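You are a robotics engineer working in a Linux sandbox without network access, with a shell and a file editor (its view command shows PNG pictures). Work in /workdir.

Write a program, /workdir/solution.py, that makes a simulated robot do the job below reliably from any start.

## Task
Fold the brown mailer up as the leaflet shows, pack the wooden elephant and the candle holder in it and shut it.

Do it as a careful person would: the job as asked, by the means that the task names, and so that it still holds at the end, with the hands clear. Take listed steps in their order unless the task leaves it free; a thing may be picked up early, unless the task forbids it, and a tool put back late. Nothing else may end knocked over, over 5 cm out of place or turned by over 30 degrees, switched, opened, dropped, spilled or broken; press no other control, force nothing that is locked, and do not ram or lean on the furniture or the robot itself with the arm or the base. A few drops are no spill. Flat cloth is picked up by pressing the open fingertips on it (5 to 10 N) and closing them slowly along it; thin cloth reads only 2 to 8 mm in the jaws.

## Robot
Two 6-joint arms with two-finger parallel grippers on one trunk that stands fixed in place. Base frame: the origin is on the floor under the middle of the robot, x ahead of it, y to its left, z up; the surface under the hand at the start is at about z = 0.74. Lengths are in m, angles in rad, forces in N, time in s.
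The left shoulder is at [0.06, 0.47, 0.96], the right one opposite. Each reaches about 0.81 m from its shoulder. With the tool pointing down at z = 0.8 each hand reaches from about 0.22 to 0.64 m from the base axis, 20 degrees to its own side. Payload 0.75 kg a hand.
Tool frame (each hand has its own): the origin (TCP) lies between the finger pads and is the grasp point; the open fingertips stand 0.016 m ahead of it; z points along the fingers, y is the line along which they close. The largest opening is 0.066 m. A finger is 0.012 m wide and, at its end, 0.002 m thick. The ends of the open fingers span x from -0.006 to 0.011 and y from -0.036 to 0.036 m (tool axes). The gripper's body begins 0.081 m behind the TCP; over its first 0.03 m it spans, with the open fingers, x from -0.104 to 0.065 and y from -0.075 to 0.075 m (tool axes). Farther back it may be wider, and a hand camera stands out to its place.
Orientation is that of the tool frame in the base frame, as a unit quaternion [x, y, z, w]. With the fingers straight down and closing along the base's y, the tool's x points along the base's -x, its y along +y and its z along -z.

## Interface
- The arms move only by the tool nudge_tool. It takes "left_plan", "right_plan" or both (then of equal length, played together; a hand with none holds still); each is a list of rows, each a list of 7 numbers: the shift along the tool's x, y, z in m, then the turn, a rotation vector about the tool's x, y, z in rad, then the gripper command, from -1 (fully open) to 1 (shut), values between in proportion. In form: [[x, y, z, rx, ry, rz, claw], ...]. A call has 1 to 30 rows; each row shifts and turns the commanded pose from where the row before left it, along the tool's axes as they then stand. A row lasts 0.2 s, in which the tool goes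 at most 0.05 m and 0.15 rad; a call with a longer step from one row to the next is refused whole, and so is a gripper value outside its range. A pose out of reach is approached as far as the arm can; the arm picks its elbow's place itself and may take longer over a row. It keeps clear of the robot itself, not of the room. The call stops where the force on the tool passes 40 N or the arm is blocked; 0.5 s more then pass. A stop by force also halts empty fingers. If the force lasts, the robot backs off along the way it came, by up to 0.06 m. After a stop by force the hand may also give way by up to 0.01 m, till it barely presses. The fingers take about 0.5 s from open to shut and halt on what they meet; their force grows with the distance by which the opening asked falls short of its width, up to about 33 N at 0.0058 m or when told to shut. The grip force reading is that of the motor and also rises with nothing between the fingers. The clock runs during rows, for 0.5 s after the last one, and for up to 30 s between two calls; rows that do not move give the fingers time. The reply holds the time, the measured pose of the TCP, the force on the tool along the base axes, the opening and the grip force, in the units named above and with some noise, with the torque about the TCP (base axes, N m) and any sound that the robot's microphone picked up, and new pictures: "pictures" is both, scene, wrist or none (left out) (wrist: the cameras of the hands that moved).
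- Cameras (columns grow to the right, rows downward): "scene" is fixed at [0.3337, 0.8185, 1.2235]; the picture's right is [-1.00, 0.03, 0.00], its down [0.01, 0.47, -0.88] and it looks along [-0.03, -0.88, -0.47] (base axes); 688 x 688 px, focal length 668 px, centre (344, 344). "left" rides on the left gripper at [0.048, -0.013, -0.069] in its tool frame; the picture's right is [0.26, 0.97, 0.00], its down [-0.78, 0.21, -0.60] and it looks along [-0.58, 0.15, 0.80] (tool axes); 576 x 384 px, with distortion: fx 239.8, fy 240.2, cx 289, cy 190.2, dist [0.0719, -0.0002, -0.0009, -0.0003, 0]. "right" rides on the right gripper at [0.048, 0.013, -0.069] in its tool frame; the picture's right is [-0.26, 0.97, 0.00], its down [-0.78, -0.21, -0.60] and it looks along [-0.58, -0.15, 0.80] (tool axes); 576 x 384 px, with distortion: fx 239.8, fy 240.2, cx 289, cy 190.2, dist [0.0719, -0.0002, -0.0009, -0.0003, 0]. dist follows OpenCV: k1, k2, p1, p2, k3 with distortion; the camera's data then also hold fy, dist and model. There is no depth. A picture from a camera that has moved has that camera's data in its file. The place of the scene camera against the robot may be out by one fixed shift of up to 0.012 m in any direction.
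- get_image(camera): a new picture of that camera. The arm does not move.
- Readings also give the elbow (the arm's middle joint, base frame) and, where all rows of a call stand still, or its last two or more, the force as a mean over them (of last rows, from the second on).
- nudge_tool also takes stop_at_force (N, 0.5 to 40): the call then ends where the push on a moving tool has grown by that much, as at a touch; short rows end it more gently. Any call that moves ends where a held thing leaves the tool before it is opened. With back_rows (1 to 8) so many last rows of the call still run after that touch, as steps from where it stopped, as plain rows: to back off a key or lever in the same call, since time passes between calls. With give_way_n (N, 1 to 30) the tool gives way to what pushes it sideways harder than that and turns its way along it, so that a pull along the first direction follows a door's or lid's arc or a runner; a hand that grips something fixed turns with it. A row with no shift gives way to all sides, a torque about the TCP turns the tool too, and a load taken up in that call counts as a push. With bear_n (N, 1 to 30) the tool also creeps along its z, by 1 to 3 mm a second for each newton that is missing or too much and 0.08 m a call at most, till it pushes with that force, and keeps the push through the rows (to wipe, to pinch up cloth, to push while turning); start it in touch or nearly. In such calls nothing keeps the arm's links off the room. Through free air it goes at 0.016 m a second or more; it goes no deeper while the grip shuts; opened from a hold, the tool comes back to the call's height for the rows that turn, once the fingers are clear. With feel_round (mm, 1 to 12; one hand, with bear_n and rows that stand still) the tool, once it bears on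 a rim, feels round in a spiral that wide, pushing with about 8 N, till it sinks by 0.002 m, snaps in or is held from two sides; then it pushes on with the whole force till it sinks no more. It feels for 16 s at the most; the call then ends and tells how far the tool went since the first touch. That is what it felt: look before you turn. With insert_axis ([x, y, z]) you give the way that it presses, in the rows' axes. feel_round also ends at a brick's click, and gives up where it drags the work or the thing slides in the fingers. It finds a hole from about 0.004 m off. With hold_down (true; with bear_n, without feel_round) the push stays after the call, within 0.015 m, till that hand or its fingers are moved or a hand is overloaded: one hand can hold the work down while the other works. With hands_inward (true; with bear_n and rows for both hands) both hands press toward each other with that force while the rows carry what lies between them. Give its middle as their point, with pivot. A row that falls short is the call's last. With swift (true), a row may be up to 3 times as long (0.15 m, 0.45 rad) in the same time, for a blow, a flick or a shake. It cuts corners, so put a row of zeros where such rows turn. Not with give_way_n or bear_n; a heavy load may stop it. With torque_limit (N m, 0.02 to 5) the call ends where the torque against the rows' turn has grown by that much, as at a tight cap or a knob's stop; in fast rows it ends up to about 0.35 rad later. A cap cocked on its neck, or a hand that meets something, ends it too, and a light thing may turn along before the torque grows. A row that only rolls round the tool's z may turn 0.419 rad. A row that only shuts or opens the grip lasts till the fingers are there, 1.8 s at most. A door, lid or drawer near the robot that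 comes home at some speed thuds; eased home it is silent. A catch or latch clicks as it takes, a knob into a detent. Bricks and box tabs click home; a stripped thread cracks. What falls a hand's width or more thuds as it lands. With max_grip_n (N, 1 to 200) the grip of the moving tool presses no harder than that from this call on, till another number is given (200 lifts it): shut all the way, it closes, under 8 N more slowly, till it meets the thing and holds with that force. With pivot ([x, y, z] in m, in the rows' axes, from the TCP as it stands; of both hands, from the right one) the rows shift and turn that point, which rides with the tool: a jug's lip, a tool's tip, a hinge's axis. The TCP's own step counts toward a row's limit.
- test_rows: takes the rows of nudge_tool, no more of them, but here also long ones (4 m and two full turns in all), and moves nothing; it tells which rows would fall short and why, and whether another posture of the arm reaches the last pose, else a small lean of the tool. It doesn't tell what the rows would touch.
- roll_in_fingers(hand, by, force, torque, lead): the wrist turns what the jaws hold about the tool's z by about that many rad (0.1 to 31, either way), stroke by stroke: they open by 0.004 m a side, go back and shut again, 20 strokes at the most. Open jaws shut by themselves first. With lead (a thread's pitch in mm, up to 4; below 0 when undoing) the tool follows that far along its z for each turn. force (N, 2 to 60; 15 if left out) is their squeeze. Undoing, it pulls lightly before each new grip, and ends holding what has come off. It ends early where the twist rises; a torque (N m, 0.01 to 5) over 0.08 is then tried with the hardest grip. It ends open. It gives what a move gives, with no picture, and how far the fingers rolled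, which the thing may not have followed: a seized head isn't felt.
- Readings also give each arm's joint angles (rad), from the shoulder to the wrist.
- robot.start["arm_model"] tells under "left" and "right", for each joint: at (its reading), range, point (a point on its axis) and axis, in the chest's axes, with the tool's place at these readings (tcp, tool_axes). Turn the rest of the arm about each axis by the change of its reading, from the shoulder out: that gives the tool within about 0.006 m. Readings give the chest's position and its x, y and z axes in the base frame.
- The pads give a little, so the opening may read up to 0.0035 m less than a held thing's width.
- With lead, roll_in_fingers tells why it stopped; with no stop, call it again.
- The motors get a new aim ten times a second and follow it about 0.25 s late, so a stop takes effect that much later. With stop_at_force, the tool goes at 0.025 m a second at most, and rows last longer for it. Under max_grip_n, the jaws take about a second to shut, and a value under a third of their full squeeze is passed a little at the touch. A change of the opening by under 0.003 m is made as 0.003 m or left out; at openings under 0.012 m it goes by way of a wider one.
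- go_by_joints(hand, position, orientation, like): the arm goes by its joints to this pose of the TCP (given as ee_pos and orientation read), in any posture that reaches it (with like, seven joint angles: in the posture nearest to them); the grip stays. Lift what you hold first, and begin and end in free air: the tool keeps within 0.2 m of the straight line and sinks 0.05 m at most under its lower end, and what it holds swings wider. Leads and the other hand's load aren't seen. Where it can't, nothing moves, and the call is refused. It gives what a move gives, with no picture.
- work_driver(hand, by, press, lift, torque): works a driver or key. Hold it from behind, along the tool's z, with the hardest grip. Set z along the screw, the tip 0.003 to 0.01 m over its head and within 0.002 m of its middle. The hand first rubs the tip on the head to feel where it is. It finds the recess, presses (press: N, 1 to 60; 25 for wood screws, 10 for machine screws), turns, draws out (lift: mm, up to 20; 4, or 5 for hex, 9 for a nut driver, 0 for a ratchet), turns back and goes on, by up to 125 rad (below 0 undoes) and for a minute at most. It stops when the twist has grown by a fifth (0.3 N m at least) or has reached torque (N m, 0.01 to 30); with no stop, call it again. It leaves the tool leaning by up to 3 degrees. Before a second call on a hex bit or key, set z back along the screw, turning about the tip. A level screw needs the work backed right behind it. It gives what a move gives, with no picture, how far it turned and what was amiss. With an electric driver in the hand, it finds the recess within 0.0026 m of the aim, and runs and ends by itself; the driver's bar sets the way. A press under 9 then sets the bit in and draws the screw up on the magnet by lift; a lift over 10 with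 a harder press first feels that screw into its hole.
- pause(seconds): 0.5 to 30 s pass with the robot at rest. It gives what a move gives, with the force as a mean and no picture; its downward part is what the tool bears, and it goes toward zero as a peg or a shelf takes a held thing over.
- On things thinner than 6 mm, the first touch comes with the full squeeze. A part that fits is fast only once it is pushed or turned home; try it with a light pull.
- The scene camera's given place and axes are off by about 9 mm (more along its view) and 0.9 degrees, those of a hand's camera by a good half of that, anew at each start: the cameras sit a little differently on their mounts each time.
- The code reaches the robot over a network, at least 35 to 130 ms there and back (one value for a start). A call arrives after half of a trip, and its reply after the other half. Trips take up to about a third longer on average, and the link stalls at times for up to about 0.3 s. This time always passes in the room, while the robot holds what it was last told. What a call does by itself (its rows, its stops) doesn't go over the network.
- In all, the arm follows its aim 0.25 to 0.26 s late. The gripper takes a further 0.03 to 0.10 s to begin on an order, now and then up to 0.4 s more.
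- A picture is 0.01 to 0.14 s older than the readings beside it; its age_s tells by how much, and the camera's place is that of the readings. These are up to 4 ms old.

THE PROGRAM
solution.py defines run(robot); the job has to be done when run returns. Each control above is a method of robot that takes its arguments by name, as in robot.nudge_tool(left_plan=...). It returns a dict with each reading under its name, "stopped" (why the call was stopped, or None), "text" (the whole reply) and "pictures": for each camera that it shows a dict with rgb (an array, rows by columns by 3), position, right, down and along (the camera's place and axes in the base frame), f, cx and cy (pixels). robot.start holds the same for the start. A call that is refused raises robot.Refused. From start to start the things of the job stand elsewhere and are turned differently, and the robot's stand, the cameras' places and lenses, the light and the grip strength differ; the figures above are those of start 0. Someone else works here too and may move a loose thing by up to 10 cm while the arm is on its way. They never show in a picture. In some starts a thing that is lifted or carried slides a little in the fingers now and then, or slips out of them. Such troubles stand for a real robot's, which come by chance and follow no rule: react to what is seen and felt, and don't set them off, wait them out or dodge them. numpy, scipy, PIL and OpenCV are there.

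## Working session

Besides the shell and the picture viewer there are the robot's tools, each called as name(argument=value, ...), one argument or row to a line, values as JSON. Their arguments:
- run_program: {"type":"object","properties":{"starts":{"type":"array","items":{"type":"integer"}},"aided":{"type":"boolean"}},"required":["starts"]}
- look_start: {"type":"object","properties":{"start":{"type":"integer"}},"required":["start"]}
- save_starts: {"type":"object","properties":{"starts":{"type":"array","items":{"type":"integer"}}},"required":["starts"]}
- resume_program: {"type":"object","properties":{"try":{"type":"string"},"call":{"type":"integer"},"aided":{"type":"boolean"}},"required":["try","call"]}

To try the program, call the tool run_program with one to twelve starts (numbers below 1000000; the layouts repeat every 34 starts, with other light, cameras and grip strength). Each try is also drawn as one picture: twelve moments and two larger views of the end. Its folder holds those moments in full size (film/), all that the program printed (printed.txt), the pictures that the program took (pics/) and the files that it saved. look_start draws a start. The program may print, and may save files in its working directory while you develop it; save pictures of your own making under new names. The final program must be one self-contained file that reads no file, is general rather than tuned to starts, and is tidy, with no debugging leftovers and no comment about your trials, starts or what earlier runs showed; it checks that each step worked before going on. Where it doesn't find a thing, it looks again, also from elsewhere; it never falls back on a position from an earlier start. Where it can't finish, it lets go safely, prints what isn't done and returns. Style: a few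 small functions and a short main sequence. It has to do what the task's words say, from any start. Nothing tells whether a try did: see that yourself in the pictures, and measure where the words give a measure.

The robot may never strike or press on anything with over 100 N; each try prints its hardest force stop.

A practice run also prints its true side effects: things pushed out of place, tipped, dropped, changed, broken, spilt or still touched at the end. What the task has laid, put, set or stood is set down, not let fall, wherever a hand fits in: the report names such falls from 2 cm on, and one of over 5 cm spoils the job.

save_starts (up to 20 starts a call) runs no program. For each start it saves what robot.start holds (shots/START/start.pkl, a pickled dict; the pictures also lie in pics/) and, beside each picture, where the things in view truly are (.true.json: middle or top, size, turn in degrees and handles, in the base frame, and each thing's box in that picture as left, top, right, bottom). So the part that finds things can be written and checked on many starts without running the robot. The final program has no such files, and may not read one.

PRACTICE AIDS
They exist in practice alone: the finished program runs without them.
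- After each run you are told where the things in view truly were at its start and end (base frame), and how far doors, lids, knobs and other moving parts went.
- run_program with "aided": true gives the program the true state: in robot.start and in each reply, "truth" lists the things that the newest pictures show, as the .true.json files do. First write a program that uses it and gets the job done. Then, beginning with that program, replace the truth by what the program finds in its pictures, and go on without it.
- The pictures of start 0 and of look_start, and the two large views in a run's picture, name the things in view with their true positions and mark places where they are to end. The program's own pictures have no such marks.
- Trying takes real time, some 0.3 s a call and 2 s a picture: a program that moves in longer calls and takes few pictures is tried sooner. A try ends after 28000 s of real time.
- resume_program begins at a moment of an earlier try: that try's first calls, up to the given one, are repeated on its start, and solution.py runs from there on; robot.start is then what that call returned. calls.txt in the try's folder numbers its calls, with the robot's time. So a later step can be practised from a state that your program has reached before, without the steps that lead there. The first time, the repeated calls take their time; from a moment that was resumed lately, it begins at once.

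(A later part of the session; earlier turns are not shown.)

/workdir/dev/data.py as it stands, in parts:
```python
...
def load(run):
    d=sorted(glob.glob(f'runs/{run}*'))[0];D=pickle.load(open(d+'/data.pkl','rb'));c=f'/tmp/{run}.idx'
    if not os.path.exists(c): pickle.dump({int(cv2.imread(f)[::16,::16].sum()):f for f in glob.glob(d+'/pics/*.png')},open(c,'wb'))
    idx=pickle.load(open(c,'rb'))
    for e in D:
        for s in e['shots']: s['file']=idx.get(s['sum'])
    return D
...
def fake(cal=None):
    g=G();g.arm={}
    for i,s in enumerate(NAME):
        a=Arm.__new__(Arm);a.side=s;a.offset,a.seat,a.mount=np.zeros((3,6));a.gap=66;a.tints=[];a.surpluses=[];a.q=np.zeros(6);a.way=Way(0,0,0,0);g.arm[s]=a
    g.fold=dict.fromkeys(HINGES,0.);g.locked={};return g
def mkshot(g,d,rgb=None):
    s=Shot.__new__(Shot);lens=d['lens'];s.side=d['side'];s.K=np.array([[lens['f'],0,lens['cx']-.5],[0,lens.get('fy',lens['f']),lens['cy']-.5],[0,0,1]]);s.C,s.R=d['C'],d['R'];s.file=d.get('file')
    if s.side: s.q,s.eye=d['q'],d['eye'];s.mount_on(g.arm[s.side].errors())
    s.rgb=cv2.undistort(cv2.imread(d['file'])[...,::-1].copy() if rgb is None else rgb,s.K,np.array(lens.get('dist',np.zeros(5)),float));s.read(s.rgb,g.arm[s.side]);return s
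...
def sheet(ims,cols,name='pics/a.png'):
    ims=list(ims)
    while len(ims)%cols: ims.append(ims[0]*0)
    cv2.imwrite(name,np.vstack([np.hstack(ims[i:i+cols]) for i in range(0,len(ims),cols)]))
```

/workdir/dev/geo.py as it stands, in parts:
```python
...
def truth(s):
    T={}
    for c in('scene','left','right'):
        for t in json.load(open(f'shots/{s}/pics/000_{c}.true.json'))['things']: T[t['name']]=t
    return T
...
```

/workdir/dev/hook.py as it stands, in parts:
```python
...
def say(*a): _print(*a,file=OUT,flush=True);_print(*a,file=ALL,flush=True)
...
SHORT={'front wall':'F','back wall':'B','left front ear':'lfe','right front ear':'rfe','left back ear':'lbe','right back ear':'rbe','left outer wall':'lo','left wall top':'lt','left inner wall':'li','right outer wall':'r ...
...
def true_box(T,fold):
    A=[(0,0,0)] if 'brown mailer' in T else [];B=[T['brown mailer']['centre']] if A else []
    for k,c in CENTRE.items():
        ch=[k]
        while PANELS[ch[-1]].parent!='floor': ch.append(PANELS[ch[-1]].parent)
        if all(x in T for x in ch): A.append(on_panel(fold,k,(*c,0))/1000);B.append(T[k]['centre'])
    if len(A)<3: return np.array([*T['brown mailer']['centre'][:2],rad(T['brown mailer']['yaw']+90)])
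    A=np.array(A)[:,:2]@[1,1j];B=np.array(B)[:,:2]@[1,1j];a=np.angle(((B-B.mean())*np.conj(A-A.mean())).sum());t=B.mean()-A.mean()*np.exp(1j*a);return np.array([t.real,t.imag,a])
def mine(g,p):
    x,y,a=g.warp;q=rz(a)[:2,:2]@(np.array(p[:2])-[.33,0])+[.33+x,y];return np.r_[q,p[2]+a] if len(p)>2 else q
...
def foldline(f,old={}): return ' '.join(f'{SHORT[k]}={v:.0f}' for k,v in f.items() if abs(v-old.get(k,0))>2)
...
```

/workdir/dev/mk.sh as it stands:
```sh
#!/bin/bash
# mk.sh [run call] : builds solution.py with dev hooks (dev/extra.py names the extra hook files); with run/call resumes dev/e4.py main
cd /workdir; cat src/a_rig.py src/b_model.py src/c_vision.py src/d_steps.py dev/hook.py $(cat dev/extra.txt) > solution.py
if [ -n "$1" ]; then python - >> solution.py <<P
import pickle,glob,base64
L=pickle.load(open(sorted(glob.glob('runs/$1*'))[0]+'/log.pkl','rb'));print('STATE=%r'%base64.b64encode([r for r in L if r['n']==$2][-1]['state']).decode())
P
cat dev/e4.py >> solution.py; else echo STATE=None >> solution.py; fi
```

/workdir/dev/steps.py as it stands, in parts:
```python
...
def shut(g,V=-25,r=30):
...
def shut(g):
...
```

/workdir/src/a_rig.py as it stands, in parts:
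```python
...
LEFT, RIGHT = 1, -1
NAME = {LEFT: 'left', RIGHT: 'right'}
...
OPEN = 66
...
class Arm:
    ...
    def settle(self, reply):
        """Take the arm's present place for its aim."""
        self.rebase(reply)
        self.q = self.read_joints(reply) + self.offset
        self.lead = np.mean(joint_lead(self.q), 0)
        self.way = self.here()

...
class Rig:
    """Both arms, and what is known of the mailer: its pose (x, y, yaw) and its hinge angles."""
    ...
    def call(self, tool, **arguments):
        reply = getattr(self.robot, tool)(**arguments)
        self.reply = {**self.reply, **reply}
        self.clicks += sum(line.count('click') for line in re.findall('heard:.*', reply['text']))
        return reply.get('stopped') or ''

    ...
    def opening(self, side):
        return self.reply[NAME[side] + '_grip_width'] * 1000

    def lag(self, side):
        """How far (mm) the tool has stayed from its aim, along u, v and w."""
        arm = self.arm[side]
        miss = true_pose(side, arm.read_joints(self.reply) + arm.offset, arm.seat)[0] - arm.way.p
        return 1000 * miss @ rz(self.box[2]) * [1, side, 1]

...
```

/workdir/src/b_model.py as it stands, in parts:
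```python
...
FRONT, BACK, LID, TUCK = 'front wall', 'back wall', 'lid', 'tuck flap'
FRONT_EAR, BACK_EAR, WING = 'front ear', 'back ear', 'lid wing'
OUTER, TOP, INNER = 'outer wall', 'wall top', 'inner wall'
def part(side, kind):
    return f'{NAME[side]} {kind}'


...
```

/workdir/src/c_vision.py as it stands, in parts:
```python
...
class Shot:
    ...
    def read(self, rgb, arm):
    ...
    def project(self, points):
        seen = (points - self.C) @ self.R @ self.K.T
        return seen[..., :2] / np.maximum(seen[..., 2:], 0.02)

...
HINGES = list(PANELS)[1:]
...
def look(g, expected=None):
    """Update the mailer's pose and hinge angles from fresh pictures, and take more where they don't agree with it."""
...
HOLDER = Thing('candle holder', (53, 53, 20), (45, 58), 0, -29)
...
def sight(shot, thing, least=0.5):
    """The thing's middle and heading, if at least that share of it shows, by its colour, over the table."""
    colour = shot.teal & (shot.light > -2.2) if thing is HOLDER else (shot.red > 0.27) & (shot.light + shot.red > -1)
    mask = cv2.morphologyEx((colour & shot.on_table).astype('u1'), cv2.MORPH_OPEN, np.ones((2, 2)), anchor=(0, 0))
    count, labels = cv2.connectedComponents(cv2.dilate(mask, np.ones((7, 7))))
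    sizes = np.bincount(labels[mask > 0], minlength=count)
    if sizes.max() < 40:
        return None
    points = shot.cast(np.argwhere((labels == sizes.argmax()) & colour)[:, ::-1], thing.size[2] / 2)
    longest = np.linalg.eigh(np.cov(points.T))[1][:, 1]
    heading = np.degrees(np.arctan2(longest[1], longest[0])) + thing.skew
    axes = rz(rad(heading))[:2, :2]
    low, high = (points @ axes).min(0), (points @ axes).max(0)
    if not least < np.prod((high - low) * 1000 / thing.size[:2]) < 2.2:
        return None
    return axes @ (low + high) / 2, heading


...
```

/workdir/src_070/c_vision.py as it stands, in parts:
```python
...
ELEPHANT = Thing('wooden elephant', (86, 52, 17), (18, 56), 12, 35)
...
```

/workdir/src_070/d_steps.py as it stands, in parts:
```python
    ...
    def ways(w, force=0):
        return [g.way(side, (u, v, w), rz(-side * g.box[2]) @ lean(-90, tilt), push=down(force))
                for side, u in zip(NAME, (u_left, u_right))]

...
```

View /workdir/pics/a.png

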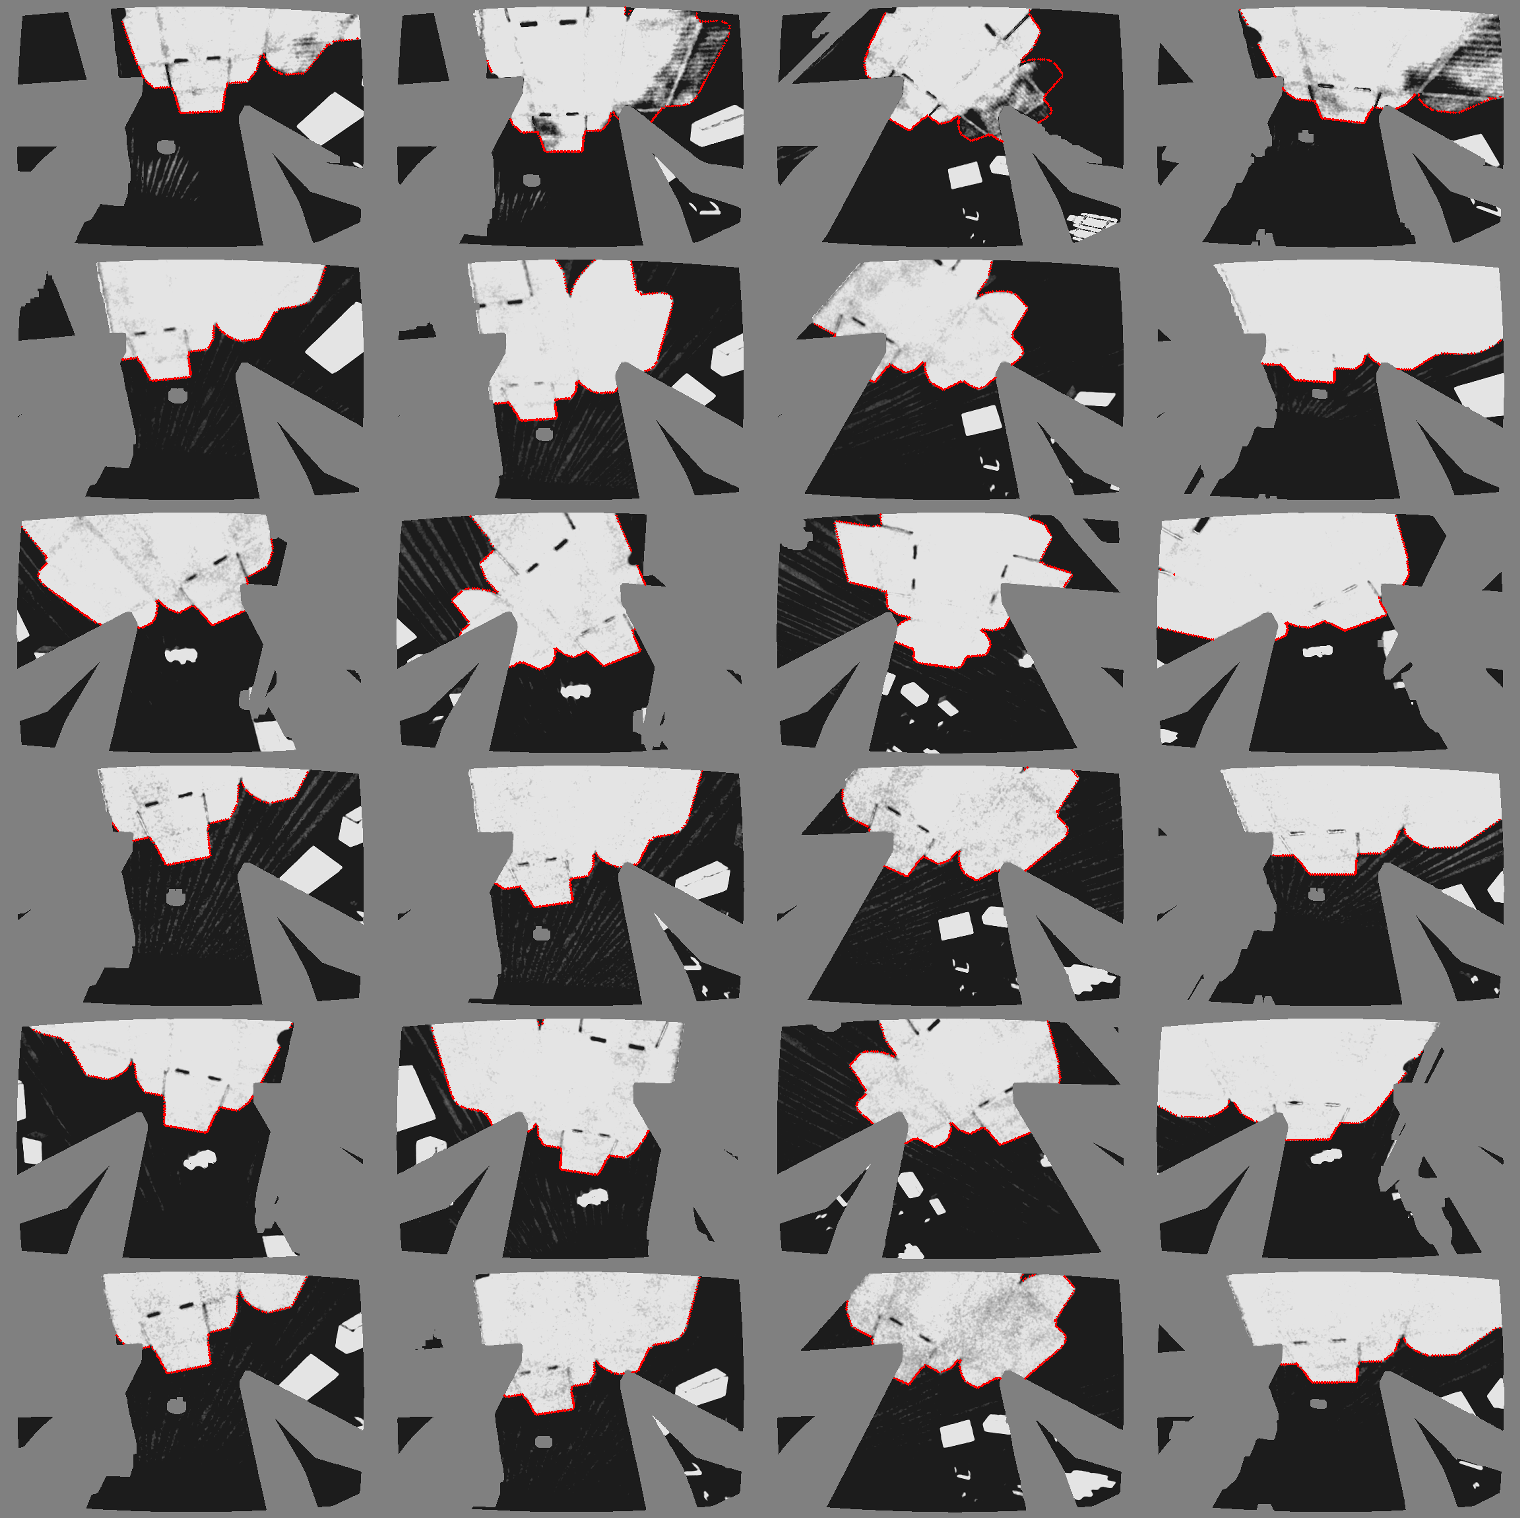

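```bash
cd /workdir; cat > dev/eleph.py <<'P'
exec(open('/workdir/dev/data.py').read())
ims=[]
for r in sys.argv[1:]:
    D=load(r);e=D[0];g=fake();S=[mkshot(g,d) for d in e['shots'][:20]]
    for x in D[1:]:
        if x['kind']=='thing' and x['name']==ELEPHANT.name:
            s=mkshot(g,x['shots'][0]);c=np.array(e['T'][ELEPHANT.name]['centre']);u,v=s.project(c).astype(int)
            if not(45<u<530 and 45<v<340) or np.linalg.norm(c-s.C)>.45: continue
            k=np.s_[v-45:v+45,u-45:u+45];log=np.log(cv2.GaussianBlur(s.rgb.astype('f4'),(0,0),.8)+4);y=log[...,1]-log[...,2]-np.median(g.arm[s.side].tints)-np.median(g.arm[s.side].surpluses)
            f=lambda a:cv2.applyColorMap(np.clip(a[k]*400,0,255).astype('u1'),cv2.COLORMAP_JET)
            ims+=[cv2.resize(i,None,fx=3,fy=3,interpolation=0) for i in(s.rgb[k][...,::-1],f(s.red),f(y),cv2.cvtColor((s.red[k]>.27).astype('u1')*255,8),cv2.cvtColor((s.red[k]>.17).astype('u1')*255,8))]
sheet(ims,5)
P
python dev/eleph.py 106_start1032 106_start1056 106_start1075 106_start1062
```

```text
(no output)
```

View /workdir/pics/a.png

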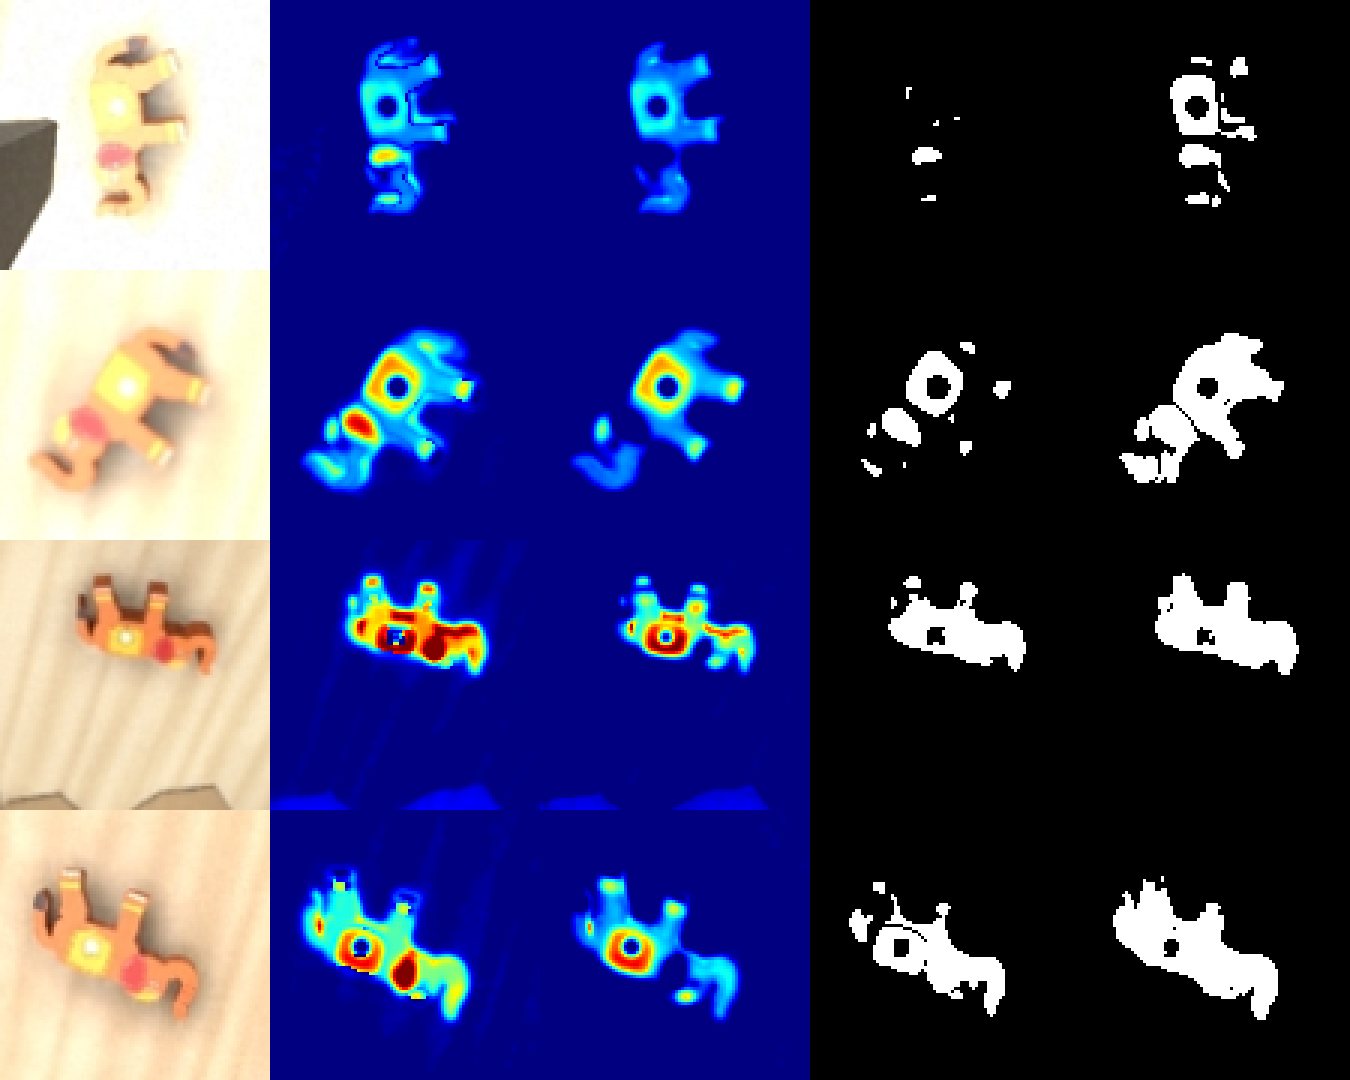

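```bash
cd /workdir; python - <<'P'
s=open('src/c_vision.py').read()
s=s.replace("""    colour = shot.teal & (shot.light > -2.2) if thing is HOLDER else (shot.red > 0.27) & (shot.light + shot.red > -1)
""","""    orange = (shot.red > np.clip(0.12 - 0.25 * shot.light, 0.12, 0.27)) & (shot.light + shot.red > -1)  # glare pales it
    colour = shot.teal & (shot.light > -2.2) if thing is HOLDER else orange
""")
open('src/c_vision.py','w').write(s)
P
OMP_NUM_THREADS=1 python dev/resurvey.py 106_start1032 106_start1056 106_start1075 106_start1062 | grep -v '^    \['| cut -c1-60
sed -n 725,762p runs/099_start144/calls.txt | tr '\n' ';'
cat > dev/e4.py <<'P'
def resumed(g):
    g.reply=g.robot.start;g.n=0
    for s,a in g.arm.items():
        a.gap=min(OPEN,g.opening(s));a.settle(g.reply);a.surpluses=[]
    for sd in NAME: g.locked.update({FRONT:89.5,BACK:89.5,part(sd,OUTER):89.5,part(sd,TOP):88,part(sd,INNER):92,part(sd,FRONT_EAR):90,part(sd,BACK_EAR):90})
    g.fold.update(g.locked);g.fold.update({part(LEFT,WING):90,part(RIGHT,WING):90,TUCK:60,LID:0});g.box=np.array([.36,0,0])
def main(g):
    resumed(g);look(g,{part(LEFT,WING):90,part(RIGHT,WING):90,TUCK:60,LID:0})
    _move=Rig.move
    def move(g,ways,**o):
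        if sys._getframe(2).f_code.co_name in('shut','reopen') and len(ways[next(iter(ways))])>1:
            for i in range(len(ways[next(iter(ways))])):
                _move(g,{s:w[i:i+1] for s,w in ways.items()},**o);g.call('get_image',camera='scene')
        else: _move(g,ways,**o)
    Rig.move=move
    say('home',shut(g));look(g,{LID:90,TUCK:88})
P
dev/mk.sh 100_start144 66
```

```text
106_start1032 q0.88 warp [ 3.1 -0.1  0.1] [10  9  9  9  9  8
    candle -1 [-0.  3.  0.]
    wooden 1 [ 1. -1.  2.]
    wooden -1 None
    wooden 1 None
    wooden -1 [ 2.  4. -4.]
106_start1056 q0.99 warp [2.9 2.  0.4] [12 12 12 12 12 11 12
    candle -1 [ 0.  3. -0.]
    wooden 1 [-1. -2. -3.]
    wooden -1 None
    wooden 1 None
    wooden -1 [-1.  3.  5.]
106_start1075 q0.98 warp [ 3.4 -3.2 -0.4] [11 11 11 10 11 11
    candle -1 [ 0.  2. -0.]
    wooden 1 [ 1. -0. -3.]
106_start1062 q0.97 warp [3.5 0.5 0.1] [15 15 15 15 15 14 14
    candle -1 [-0.  6. -0.]
    wooden 1 [ 1. -3.  2.]
725 1262.2 s nudge_tool;726 1263.8 s nudge_tool;727 1268.0 s nudge_tool;728 1269.4 s nudge_tool;729 1274.9 s pause;730 1276.9 s nudge_tool;731 1278.8 s go_by_joints;732 1282.5 s go_by_joints;733 1284.0 s go_by_joints;734 1286.0 s nudge_tool;735 1287.0 s pause;736 1287.1 s get_image;737 1288.7 s go_by_joints;738 1289.8 s pause;739 1289.8 s get_image;740 1291.2 s go_by_joints;741 1294.9 s nudge_tool;742 1296.5 s go_by_joints;743 1298.0 s go_by_joints;744 1299.5 s go_by_joints;745 1300.6 s pause;746 1300.7 s get_image;747 1302.2 s go_by_joints;748 1305.5 s go_by_joints;749 1307.0 s go_by_joints;750 1308.2 s nudge_tool;751 1309.3 s pause;752 1309.4 s get_image;753 1310.9 s go_by_joints;754 1312.7 s go_by_joints;755 1314.6 s go_by_joints;756 1316.4 s nudge_tool;757 1320.1 s nudge_tool;758 1320.9 s nudge_tool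;759 1323.1 s nudge_tool;760 1325.3 s nudge_tool;761 1326.6 s nudge_tool;762 1333.2 s pause;
```

resume_program(
  try="099_start144",
  call=753,
  aided=true,
)

```text
start 144: the program ran to its end; ended at 1374 s after 61 calls; force stops 0; side effects: none; picture: runs/107_start144/film.png
truly, at the start (base frame, m): brown mailer middle [0.256, 0.086, 0.741], turned -67.0 degrees; wooden elephant middle [0.306, 0.4, 0.748], turned 175.0 degrees; brown mailer inside top [0.26, 0.087, 0.743], turned -67.0 degrees; candle holder middle [0.328, -0.244, 0.75], turned -83.0 degrees; brown mailer right wall top middle [0.318, -0.059, 0.741], turned to 0.0 degrees (shut 90.0, open 0.0); brown mailer right outer wall middle [0.305, -0.028, 0.741], turned to -0.0 degrees (shut 90.0, open 0.0); brown mailer right inner wall middle [0.331, -0.09, 0.741], turned to 0.0 degrees (shut 90.0, open 0.0); brown mailer left lid wing middle [0.379, 0.252, 0.741], turned to 0.0 degrees (shut 90.0, open 0.0); brown mailer right back ear middle [0.383, 0.013, 0.741], turned to 0.0 degrees (shut 90.0, open 0.0); brown mailer left back ear middle [0.292, 0.227, 0.741], turned to 0.0 degrees (shut 90.0, open 0.0); brown mailer right front ear middle [0.22, -0.056, 0.741], turned to -0.0 degrees (shut 90.0, open 0.0); brown mailer right lid wing middle [0.461, 0.059, 0.741], turned to 0.0 degrees (shut 90.0, open 0.0); brown mailer back wall middle [0.339, 0.121, 0.741], turned to -0.0 degrees (shut 90.0, open 0.0); brown mailer left inner wall middle [0.181, 0.262, 0.741], turned to 0.0 degrees (shut 90.0, open 0.0); brown mailer left wall top middle [0.194, 0.231, 0.741], turned to 0.0 degrees (shut 90.0, open 0.0); brown mailer lid middle [0.419, 0.155, 0.741], turned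 to -0.0 degrees (shut 90.0, open 0.0)
truly, at the end (base frame, m): brown mailer middle [0.357, -0.009, 0.741], turned -90.0 degrees; brown mailer right wall top middle [0.358, -0.099, 0.803], turned to 88.3 degrees (shut 90.0, open 0.0); brown mailer left wall top middle [0.357, 0.081, 0.803], turned to 87.3 degrees (shut 90.0, open 0.0); brown mailer right inner wall middle [0.358, -0.095, 0.773], turned to 91.0 degrees (shut 90.0, open 0.0); brown mailer left lid wing middle [0.357, 0.071, 0.778], turned to 94.5 degrees (shut 90.0, open 0.0); brown mailer left outer wall middle [0.357, 0.085, 0.772], turned to 89.6 degrees (shut 90.0, open 0.0); brown mailer left inner wall middle [0.357, 0.077, 0.773], turned to 92.0 degrees (shut 90.0, open 0.0); brown mailer lid middle [0.358, -0.009, 0.8], turned to 91.5 degrees (shut 90.0, open 0.0); brown mailer back wall middle [0.416, -0.009, 0.772], turned to 90.8 degrees (shut 90.0, open 0.0); brown mailer front wall middle [0.298, -0.009, 0.772], turned to 89.3 degrees (shut 90.0, open 0.0)
truly, parts that move: brown mailer right wall top turns from 90 (shut) to 0 (open) degrees: 0 at the start, -0.4 to 98.7 on the way, 88.3 at the end; brown mailer right outer wall turns from 90 (shut) to 0 (open) degrees: -0 at the start, -0 to 90.5 on the way, 89.5 at the end; brown mailer right inner wall turns from 90 (shut) to 0 (open) degrees: 0 at the start, 0 to 110.7 on the way, 91 at the end; brown mailer left lid wing turns from 90 (shut) to 0 (open) degrees: 0 at the start, -20.4 to 161.4 on the way, 94.5 at the end; brown mailer right back ear turns from 90 (shut) to 0 (open) degrees: 0 at the start, -59.2 to 172 on the way, 89.5 at the end; brown mailer left back ear turns from 90 (shut) to 0 (open) degrees: 0 at the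 start, -57.4 to 168.2 on the way, 89.5 at the end; brown mailer right front ear turns from 90 (shut) to 0 (open) degrees: -0 at the start, -0 to 152.9 on the way, 89.5 at the end; brown mailer right lid wing turns from 90 (shut) to 0 (open) degrees: 0 at the start, -0.3 to 160.7 on the way, 94.5 at the end
```

```bash
cd /workdir; grep -v "go_by\|shoot\|look:" runs/107_start144/all.txt | cut -c1-200; ls runs/107_start144/pics | head -40 | tr '\n' ' '
```

```text
#9 look q90 362 3 0   lw=90/95
#10 shut:1380  || 
#11 shut:1380  || 
#12 shut:1381 |l e[1 1 1] F[-6  6  0] w66  || 
#14 shut:1381 |l e[ 0  2 -4] F[-13  12   1] w66  || lid=5 tk=84
#16 shut:1381 |l e[ 1  1 -4] F[ 2 -2  2] w51  || lid=2 tk=93
#18 shut:1382 |l e[0 2 0] F[10 -9  3] w48  || lid=15 tk=100
#20 shut:1382 |l e[0 2 6] F[ 6 -4  4] w46  || lid=27 tk=108
#22 shut:1382 |l e[-2  0  2] F[ 4 -6  4] w40  || lid=44 tk=118
#24 shut:1382 |l e[-2  0  3] F[ 4 -6  3] w38  || lid=53
#26 shut:1383 |l e[-2  1 -2] F[ 0 -2  7] w38  || lid=66
#28 shut:1383 |l e[-2  2 -3] F[-6  6  5] w39  || lid=71 tk=111
#30 shut:1383 |l e[-1  2 -3] F[-5  6  4] w43  || lid=74 tk=101
#32 shut:1384 |l e[-1  3 -3] F[-4  6  4] w52  || 
#34 shut:1384 |l e[-1  3 -5] F[ 4 -4  4] w66  || lid=79
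#36 shut:1388 |l e[-2  4 -7] F[ 3 -2  7] w66  || lid=86 tk=93
#38 shut:1388 |l e[-3  4 -3] F[ 0  3 13] w66  || lid=91 tk=88
#40 shut:1389  || 
#41 shut:1391 |l e[-2  3 -3] F[-4  5  6] w66  || 
#43 shut:1391 |l e[ 0  0 -1] F[ 1  1 -6] w66  || 
#45 shut:1392  || 
#46 shut:1393  || 
home True
#61 look q84 360 -7 0   lid=86/92 tk=77/88
real time 1711 sim [1374.1]
819_left.json 819_left.png 824_right.json 824_right.png 829_scene.json 829_scene.png 831_scene.json 831_scene.png 833_scene.json 833_scene.png 835_scene.json 835_scene.png 837_scene.json 837_scene.png 839_scene.json 839_scene.png 841_scene.json 841_scene.png 843_scene.json 843_scene.png 845_scene.json 845_scene.png 847_scene.json 847_scene.png 849_scene.json 849_scene.png 851_scene.json 851_scene.png 853_scene.json 853_scene.png 855_scene.json 855_scene.png 858_scene.json 858_scene.png 860_scene.json 860_scene.png 866_left.json 866_left.png 869_left.json 869_left.png 
```

```bash
cd /workdir; python - <<'P'
s=open('dev/e4.py').read()
s=s[:s.index('def main')]+'''def watch(names):
    _play=Rig.play
    def play(g,aims,**o):
        try: _play(g,aims,**o)
        finally:
            f=sys._getframe(1);N=[]
            while f: N.append(f.f_code.co_name);f=f.f_back
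            if set(names)&set(N[:4]):
                g.call('get_image',camera='scene');T=truth(g.reply)
                say('     ',N[2],g.lag(LEFT).round(),'w',round(g.opening(LEFT)),*[f"{SHORT[k]}={T[k]['now']:.0f}" for k in (LID,TUCK,part(1,WING),part(-1,WING),BACK,FRONT) if k in T],'brown mailer' in T and ((mine(g,true_box(T,{**g.fold,**{k:T[k]['now'] for k in HINGES if k in T}}))-g.box)*[1000,1000,57.3]).round(1))
    Rig.play=play
def main(g):
    resumed(g);look(g,{part(LEFT,WING):90,part(RIGHT,WING):90,TUCK:60,LID:0});say(foldline(g.fold))
    watch(('shut','reopen'))
    say('home',shut(g));look(g,{LID:90,TUCK:88})
'''
open('dev/e4.py','w').write(s)
P
dev/mk.sh 100_start144 66
```

```text
(no output)
```

resume_program(
  try="099_start144",
  call=753,
  aided=true,
)

```text
start 144: the program ran to its end; ended at 1367 s after 42 calls; force stops 0; side effects: none; picture: runs/108_start144/film.png
truly, at the start (base frame, m): brown mailer middle [0.256, 0.086, 0.741], turned -67.0 degrees; wooden elephant middle [0.306, 0.4, 0.748], turned 175.0 degrees; brown mailer inside top [0.26, 0.087, 0.743], turned -67.0 degrees; candle holder middle [0.328, -0.244, 0.75], turned -83.0 degrees; brown mailer right wall top middle [0.318, -0.059, 0.741], turned to 0.0 degrees (shut 90.0, open 0.0); brown mailer right outer wall middle [0.305, -0.028, 0.741], turned to -0.0 degrees (shut 90.0, open 0.0); brown mailer right inner wall middle [0.331, -0.09, 0.741], turned to 0.0 degrees (shut 90.0, open 0.0); brown mailer left lid wing middle [0.379, 0.252, 0.741], turned to 0.0 degrees (shut 90.0, open 0.0); brown mailer right back ear middle [0.383, 0.013, 0.741], turned to 0.0 degrees (shut 90.0, open 0.0); brown mailer left back ear middle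 [0.292, 0.227, 0.741], turned to 0.0 degrees (shut 90.0, open 0.0); brown mailer right front ear middle [0.22, -0.056, 0.741], turned to -0.0 degrees (shut 90.0, open 0.0); brown mailer right lid wing middle [0.461, 0.059, 0.741], turned to 0.0 degrees (shut 90.0, open 0.0); brown mailer back wall middle [0.339, 0.121, 0.741], turned to -0.0 degrees (shut 90.0, open 0.0); brown mailer left inner wall middle [0.181, 0.262, 0.741], turned to 0.0 degrees (shut 90.0, open 0.0); brown mailer left wall top middle [0.194, 0.231, 0.741], turned to 0.0 degrees (shut 90.0, open 0.0); brown mailer lid middle [0.419, 0.155, 0.741], turned to -0.0 degrees (shut 90.0, open 0.0)
truly, at the end (base frame, m): brown mailer middle [0.362, -0.011, 0.741], turned -90.0 degrees; brown mailer right wall top middle [0.363, -0.101, 0.803], turned to 88.3 degrees (shut 90.0, open 0.0); brown mailer left wall top middle [0.362, 0.08, 0.803], turned to 87.3 degrees (shut 90.0, open 0.0); brown mailer right inner wall middle [0.363, -0.097, 0.773], turned to 91.0 degrees (shut 90.0, open 0.0); brown mailer left lid wing middle [0.363, 0.07, 0.778], turned to 94.5 degrees (shut 90.0, open 0.0); brown mailer left outer wall middle [0.362, 0.083, 0.772], turned to 89.6 degrees (shut 90.0, open 0.0); brown mailer left inner wall middle [0.362, 0.076, 0.773], turned to 92.0 degrees (shut 90.0, open 0.0); brown mailer lid middle [0.363, -0.011, 0.8], turned to 91.5 degrees (shut 90.0, open 0.0); brown mailer back wall middle [0.421, -0.011, 0.772], turned to 90.8 degrees (shut 90.0, open 0.0); brown mailer front wall middle [0.303, -0.011, 0.772], turned to 89.4 degrees (shut 90.0, open 0.0)
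truly, parts that move: brown mailer right wall top turns from 90 (shut) to 0 (open) degrees: 0 at the start, 0 to 88.3 on the way, 88.3 at the end; brown mailer right outer wall turns from 90 (shut) to 0 (open) degrees: -0 at the start, -0 to 89.5 on the way, 89.5 at the end; brown mailer right inner wall turns from 90 (shut) to 0 (open) degrees: 0 at the start, 0 to 91 on the way, 91 at the end; brown mailer left lid wing turns from 90 (shut) to 0 (open) degrees: 0 at the start, 0 to 94.7 on the way, 94.5 at the end; brown mailer right back ear turns from 90 (shut) to 0 (open) degrees: 0 at the start, 0 to 89.5 on the way, 89.5 at the end; brown mailer left back ear turns from 90 (shut) to 0 (open) degrees: 0 at the start, 0 to 89.5 on the way, 89.5 at the end; brown mailer right front ear turns from 90 (shut) to 0 (open) degrees: -0 at the start, -0 to 89.5 on the way, 89.5 at the end; brown mailer right lid wing turns from 90 (shut) to 0 (open) degrees: 0 at the start, 0 to 94.6 on the way, 94.4 at the end
```

```bash
cd /workdir; cut -c1-200 runs/108_start144/out.txt
```

```text
#9 look q90 362 3 0   lw=90/95
F=90 B=90 tk=60 lfe=90 lbe=90 lw=90 lo=90 lt=88 li=92 rfe=90 rbe=90 rw=90 ro=90 rt=88 ri=92
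      shut [ 0.  2. -1.] w 51 lid=4 tk=86 lw=94 rw=94 B=90 F=90 [  4.2 -14.9  -0.7]
#14 shut:1382 |l e[-2  0  1] F[ 1 -2  2] w38 stopped in row 14 (left hand): the held thing left the tool; the commanded pose is now the measured one || lid=56 tk=114
      shut [-2.  0.  1.] w 38 lid=56 tk=114 lw=94 rw=94 B=91 F=90 [  6.2 -16.9  -0.6]
      shut [ 0.  2. -6.] w 44 lid=77 tk=100 lw=94 rw=94 B=91 F=90 [ 11.  -14.5  -0.7]
      shut [-1.  2. -7.] w 66 lid=81 tk=97 lw=94 rw=94 B=91 F=90 [  5.5 -12.9   0.3]
      shut [-1.  3. -4.] w 66 lid=92 tk=88 lw=94 rw=94 B=91 F=89 [  3.6 -11.9   0.7]
      shut [-1.  2. -4.] w 66 lid=92 tk=88 lw=94 rw=94 B=91 F=89 [  3.4 -12.4   0.6]
home True
#42 look q88 365 -9 0   lid=85/92 tk=80/88
real time 68 sim [1366.8]
```

```bash
cd /workdir; ls; ls dev; ls tries 2>/dev/null | tail -20; wc -l src/*.py solution.py
```

```text
dev
final_089.py
final_099.py
pics
runs
shots
solution.py
src
src_070
src_071
src_077
src_084
src_089
src_097
src_099
start0
tab.py
at.sh
base.py
bench.py
cal.pkl
calib.py
check.py
clip.py
core.py
cover.py
crop.py
data.py
design.py
dry.py
dry2.py
drypick.py
e1.py
e2.py
e3.py
e4.py
e5.py
earfit.py
ears.py
eleph.py
endsheet.py
errfit.py
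evals.py
evalv.py
expo.py
extra.txt
feat.py
forces.py
geo.py
holds.py
holdtr.py
hook.py
kp.py
lags.py
last.sh
latch.py
latch2.py
levels.py
lib0.py
masks.py
mk.sh
model.py
mont.py
moves.py
o.sh
one.py
opt.py
os.sh
packed.py
reach.py
relook.py
resid.py
resid2.py
resid3.py
resid4.py
resid5.py
resurvey.py
steps.py
stops.py
sum.sh
templ.py
things.py
tr.py
truthlook.py
vis0.py
vislog.py
   382 src/a_rig.py
    56 src/b_model.py
   363 src/c_vision.py
   717 src/d_steps.py
  1629 solution.py
  3147 total
```

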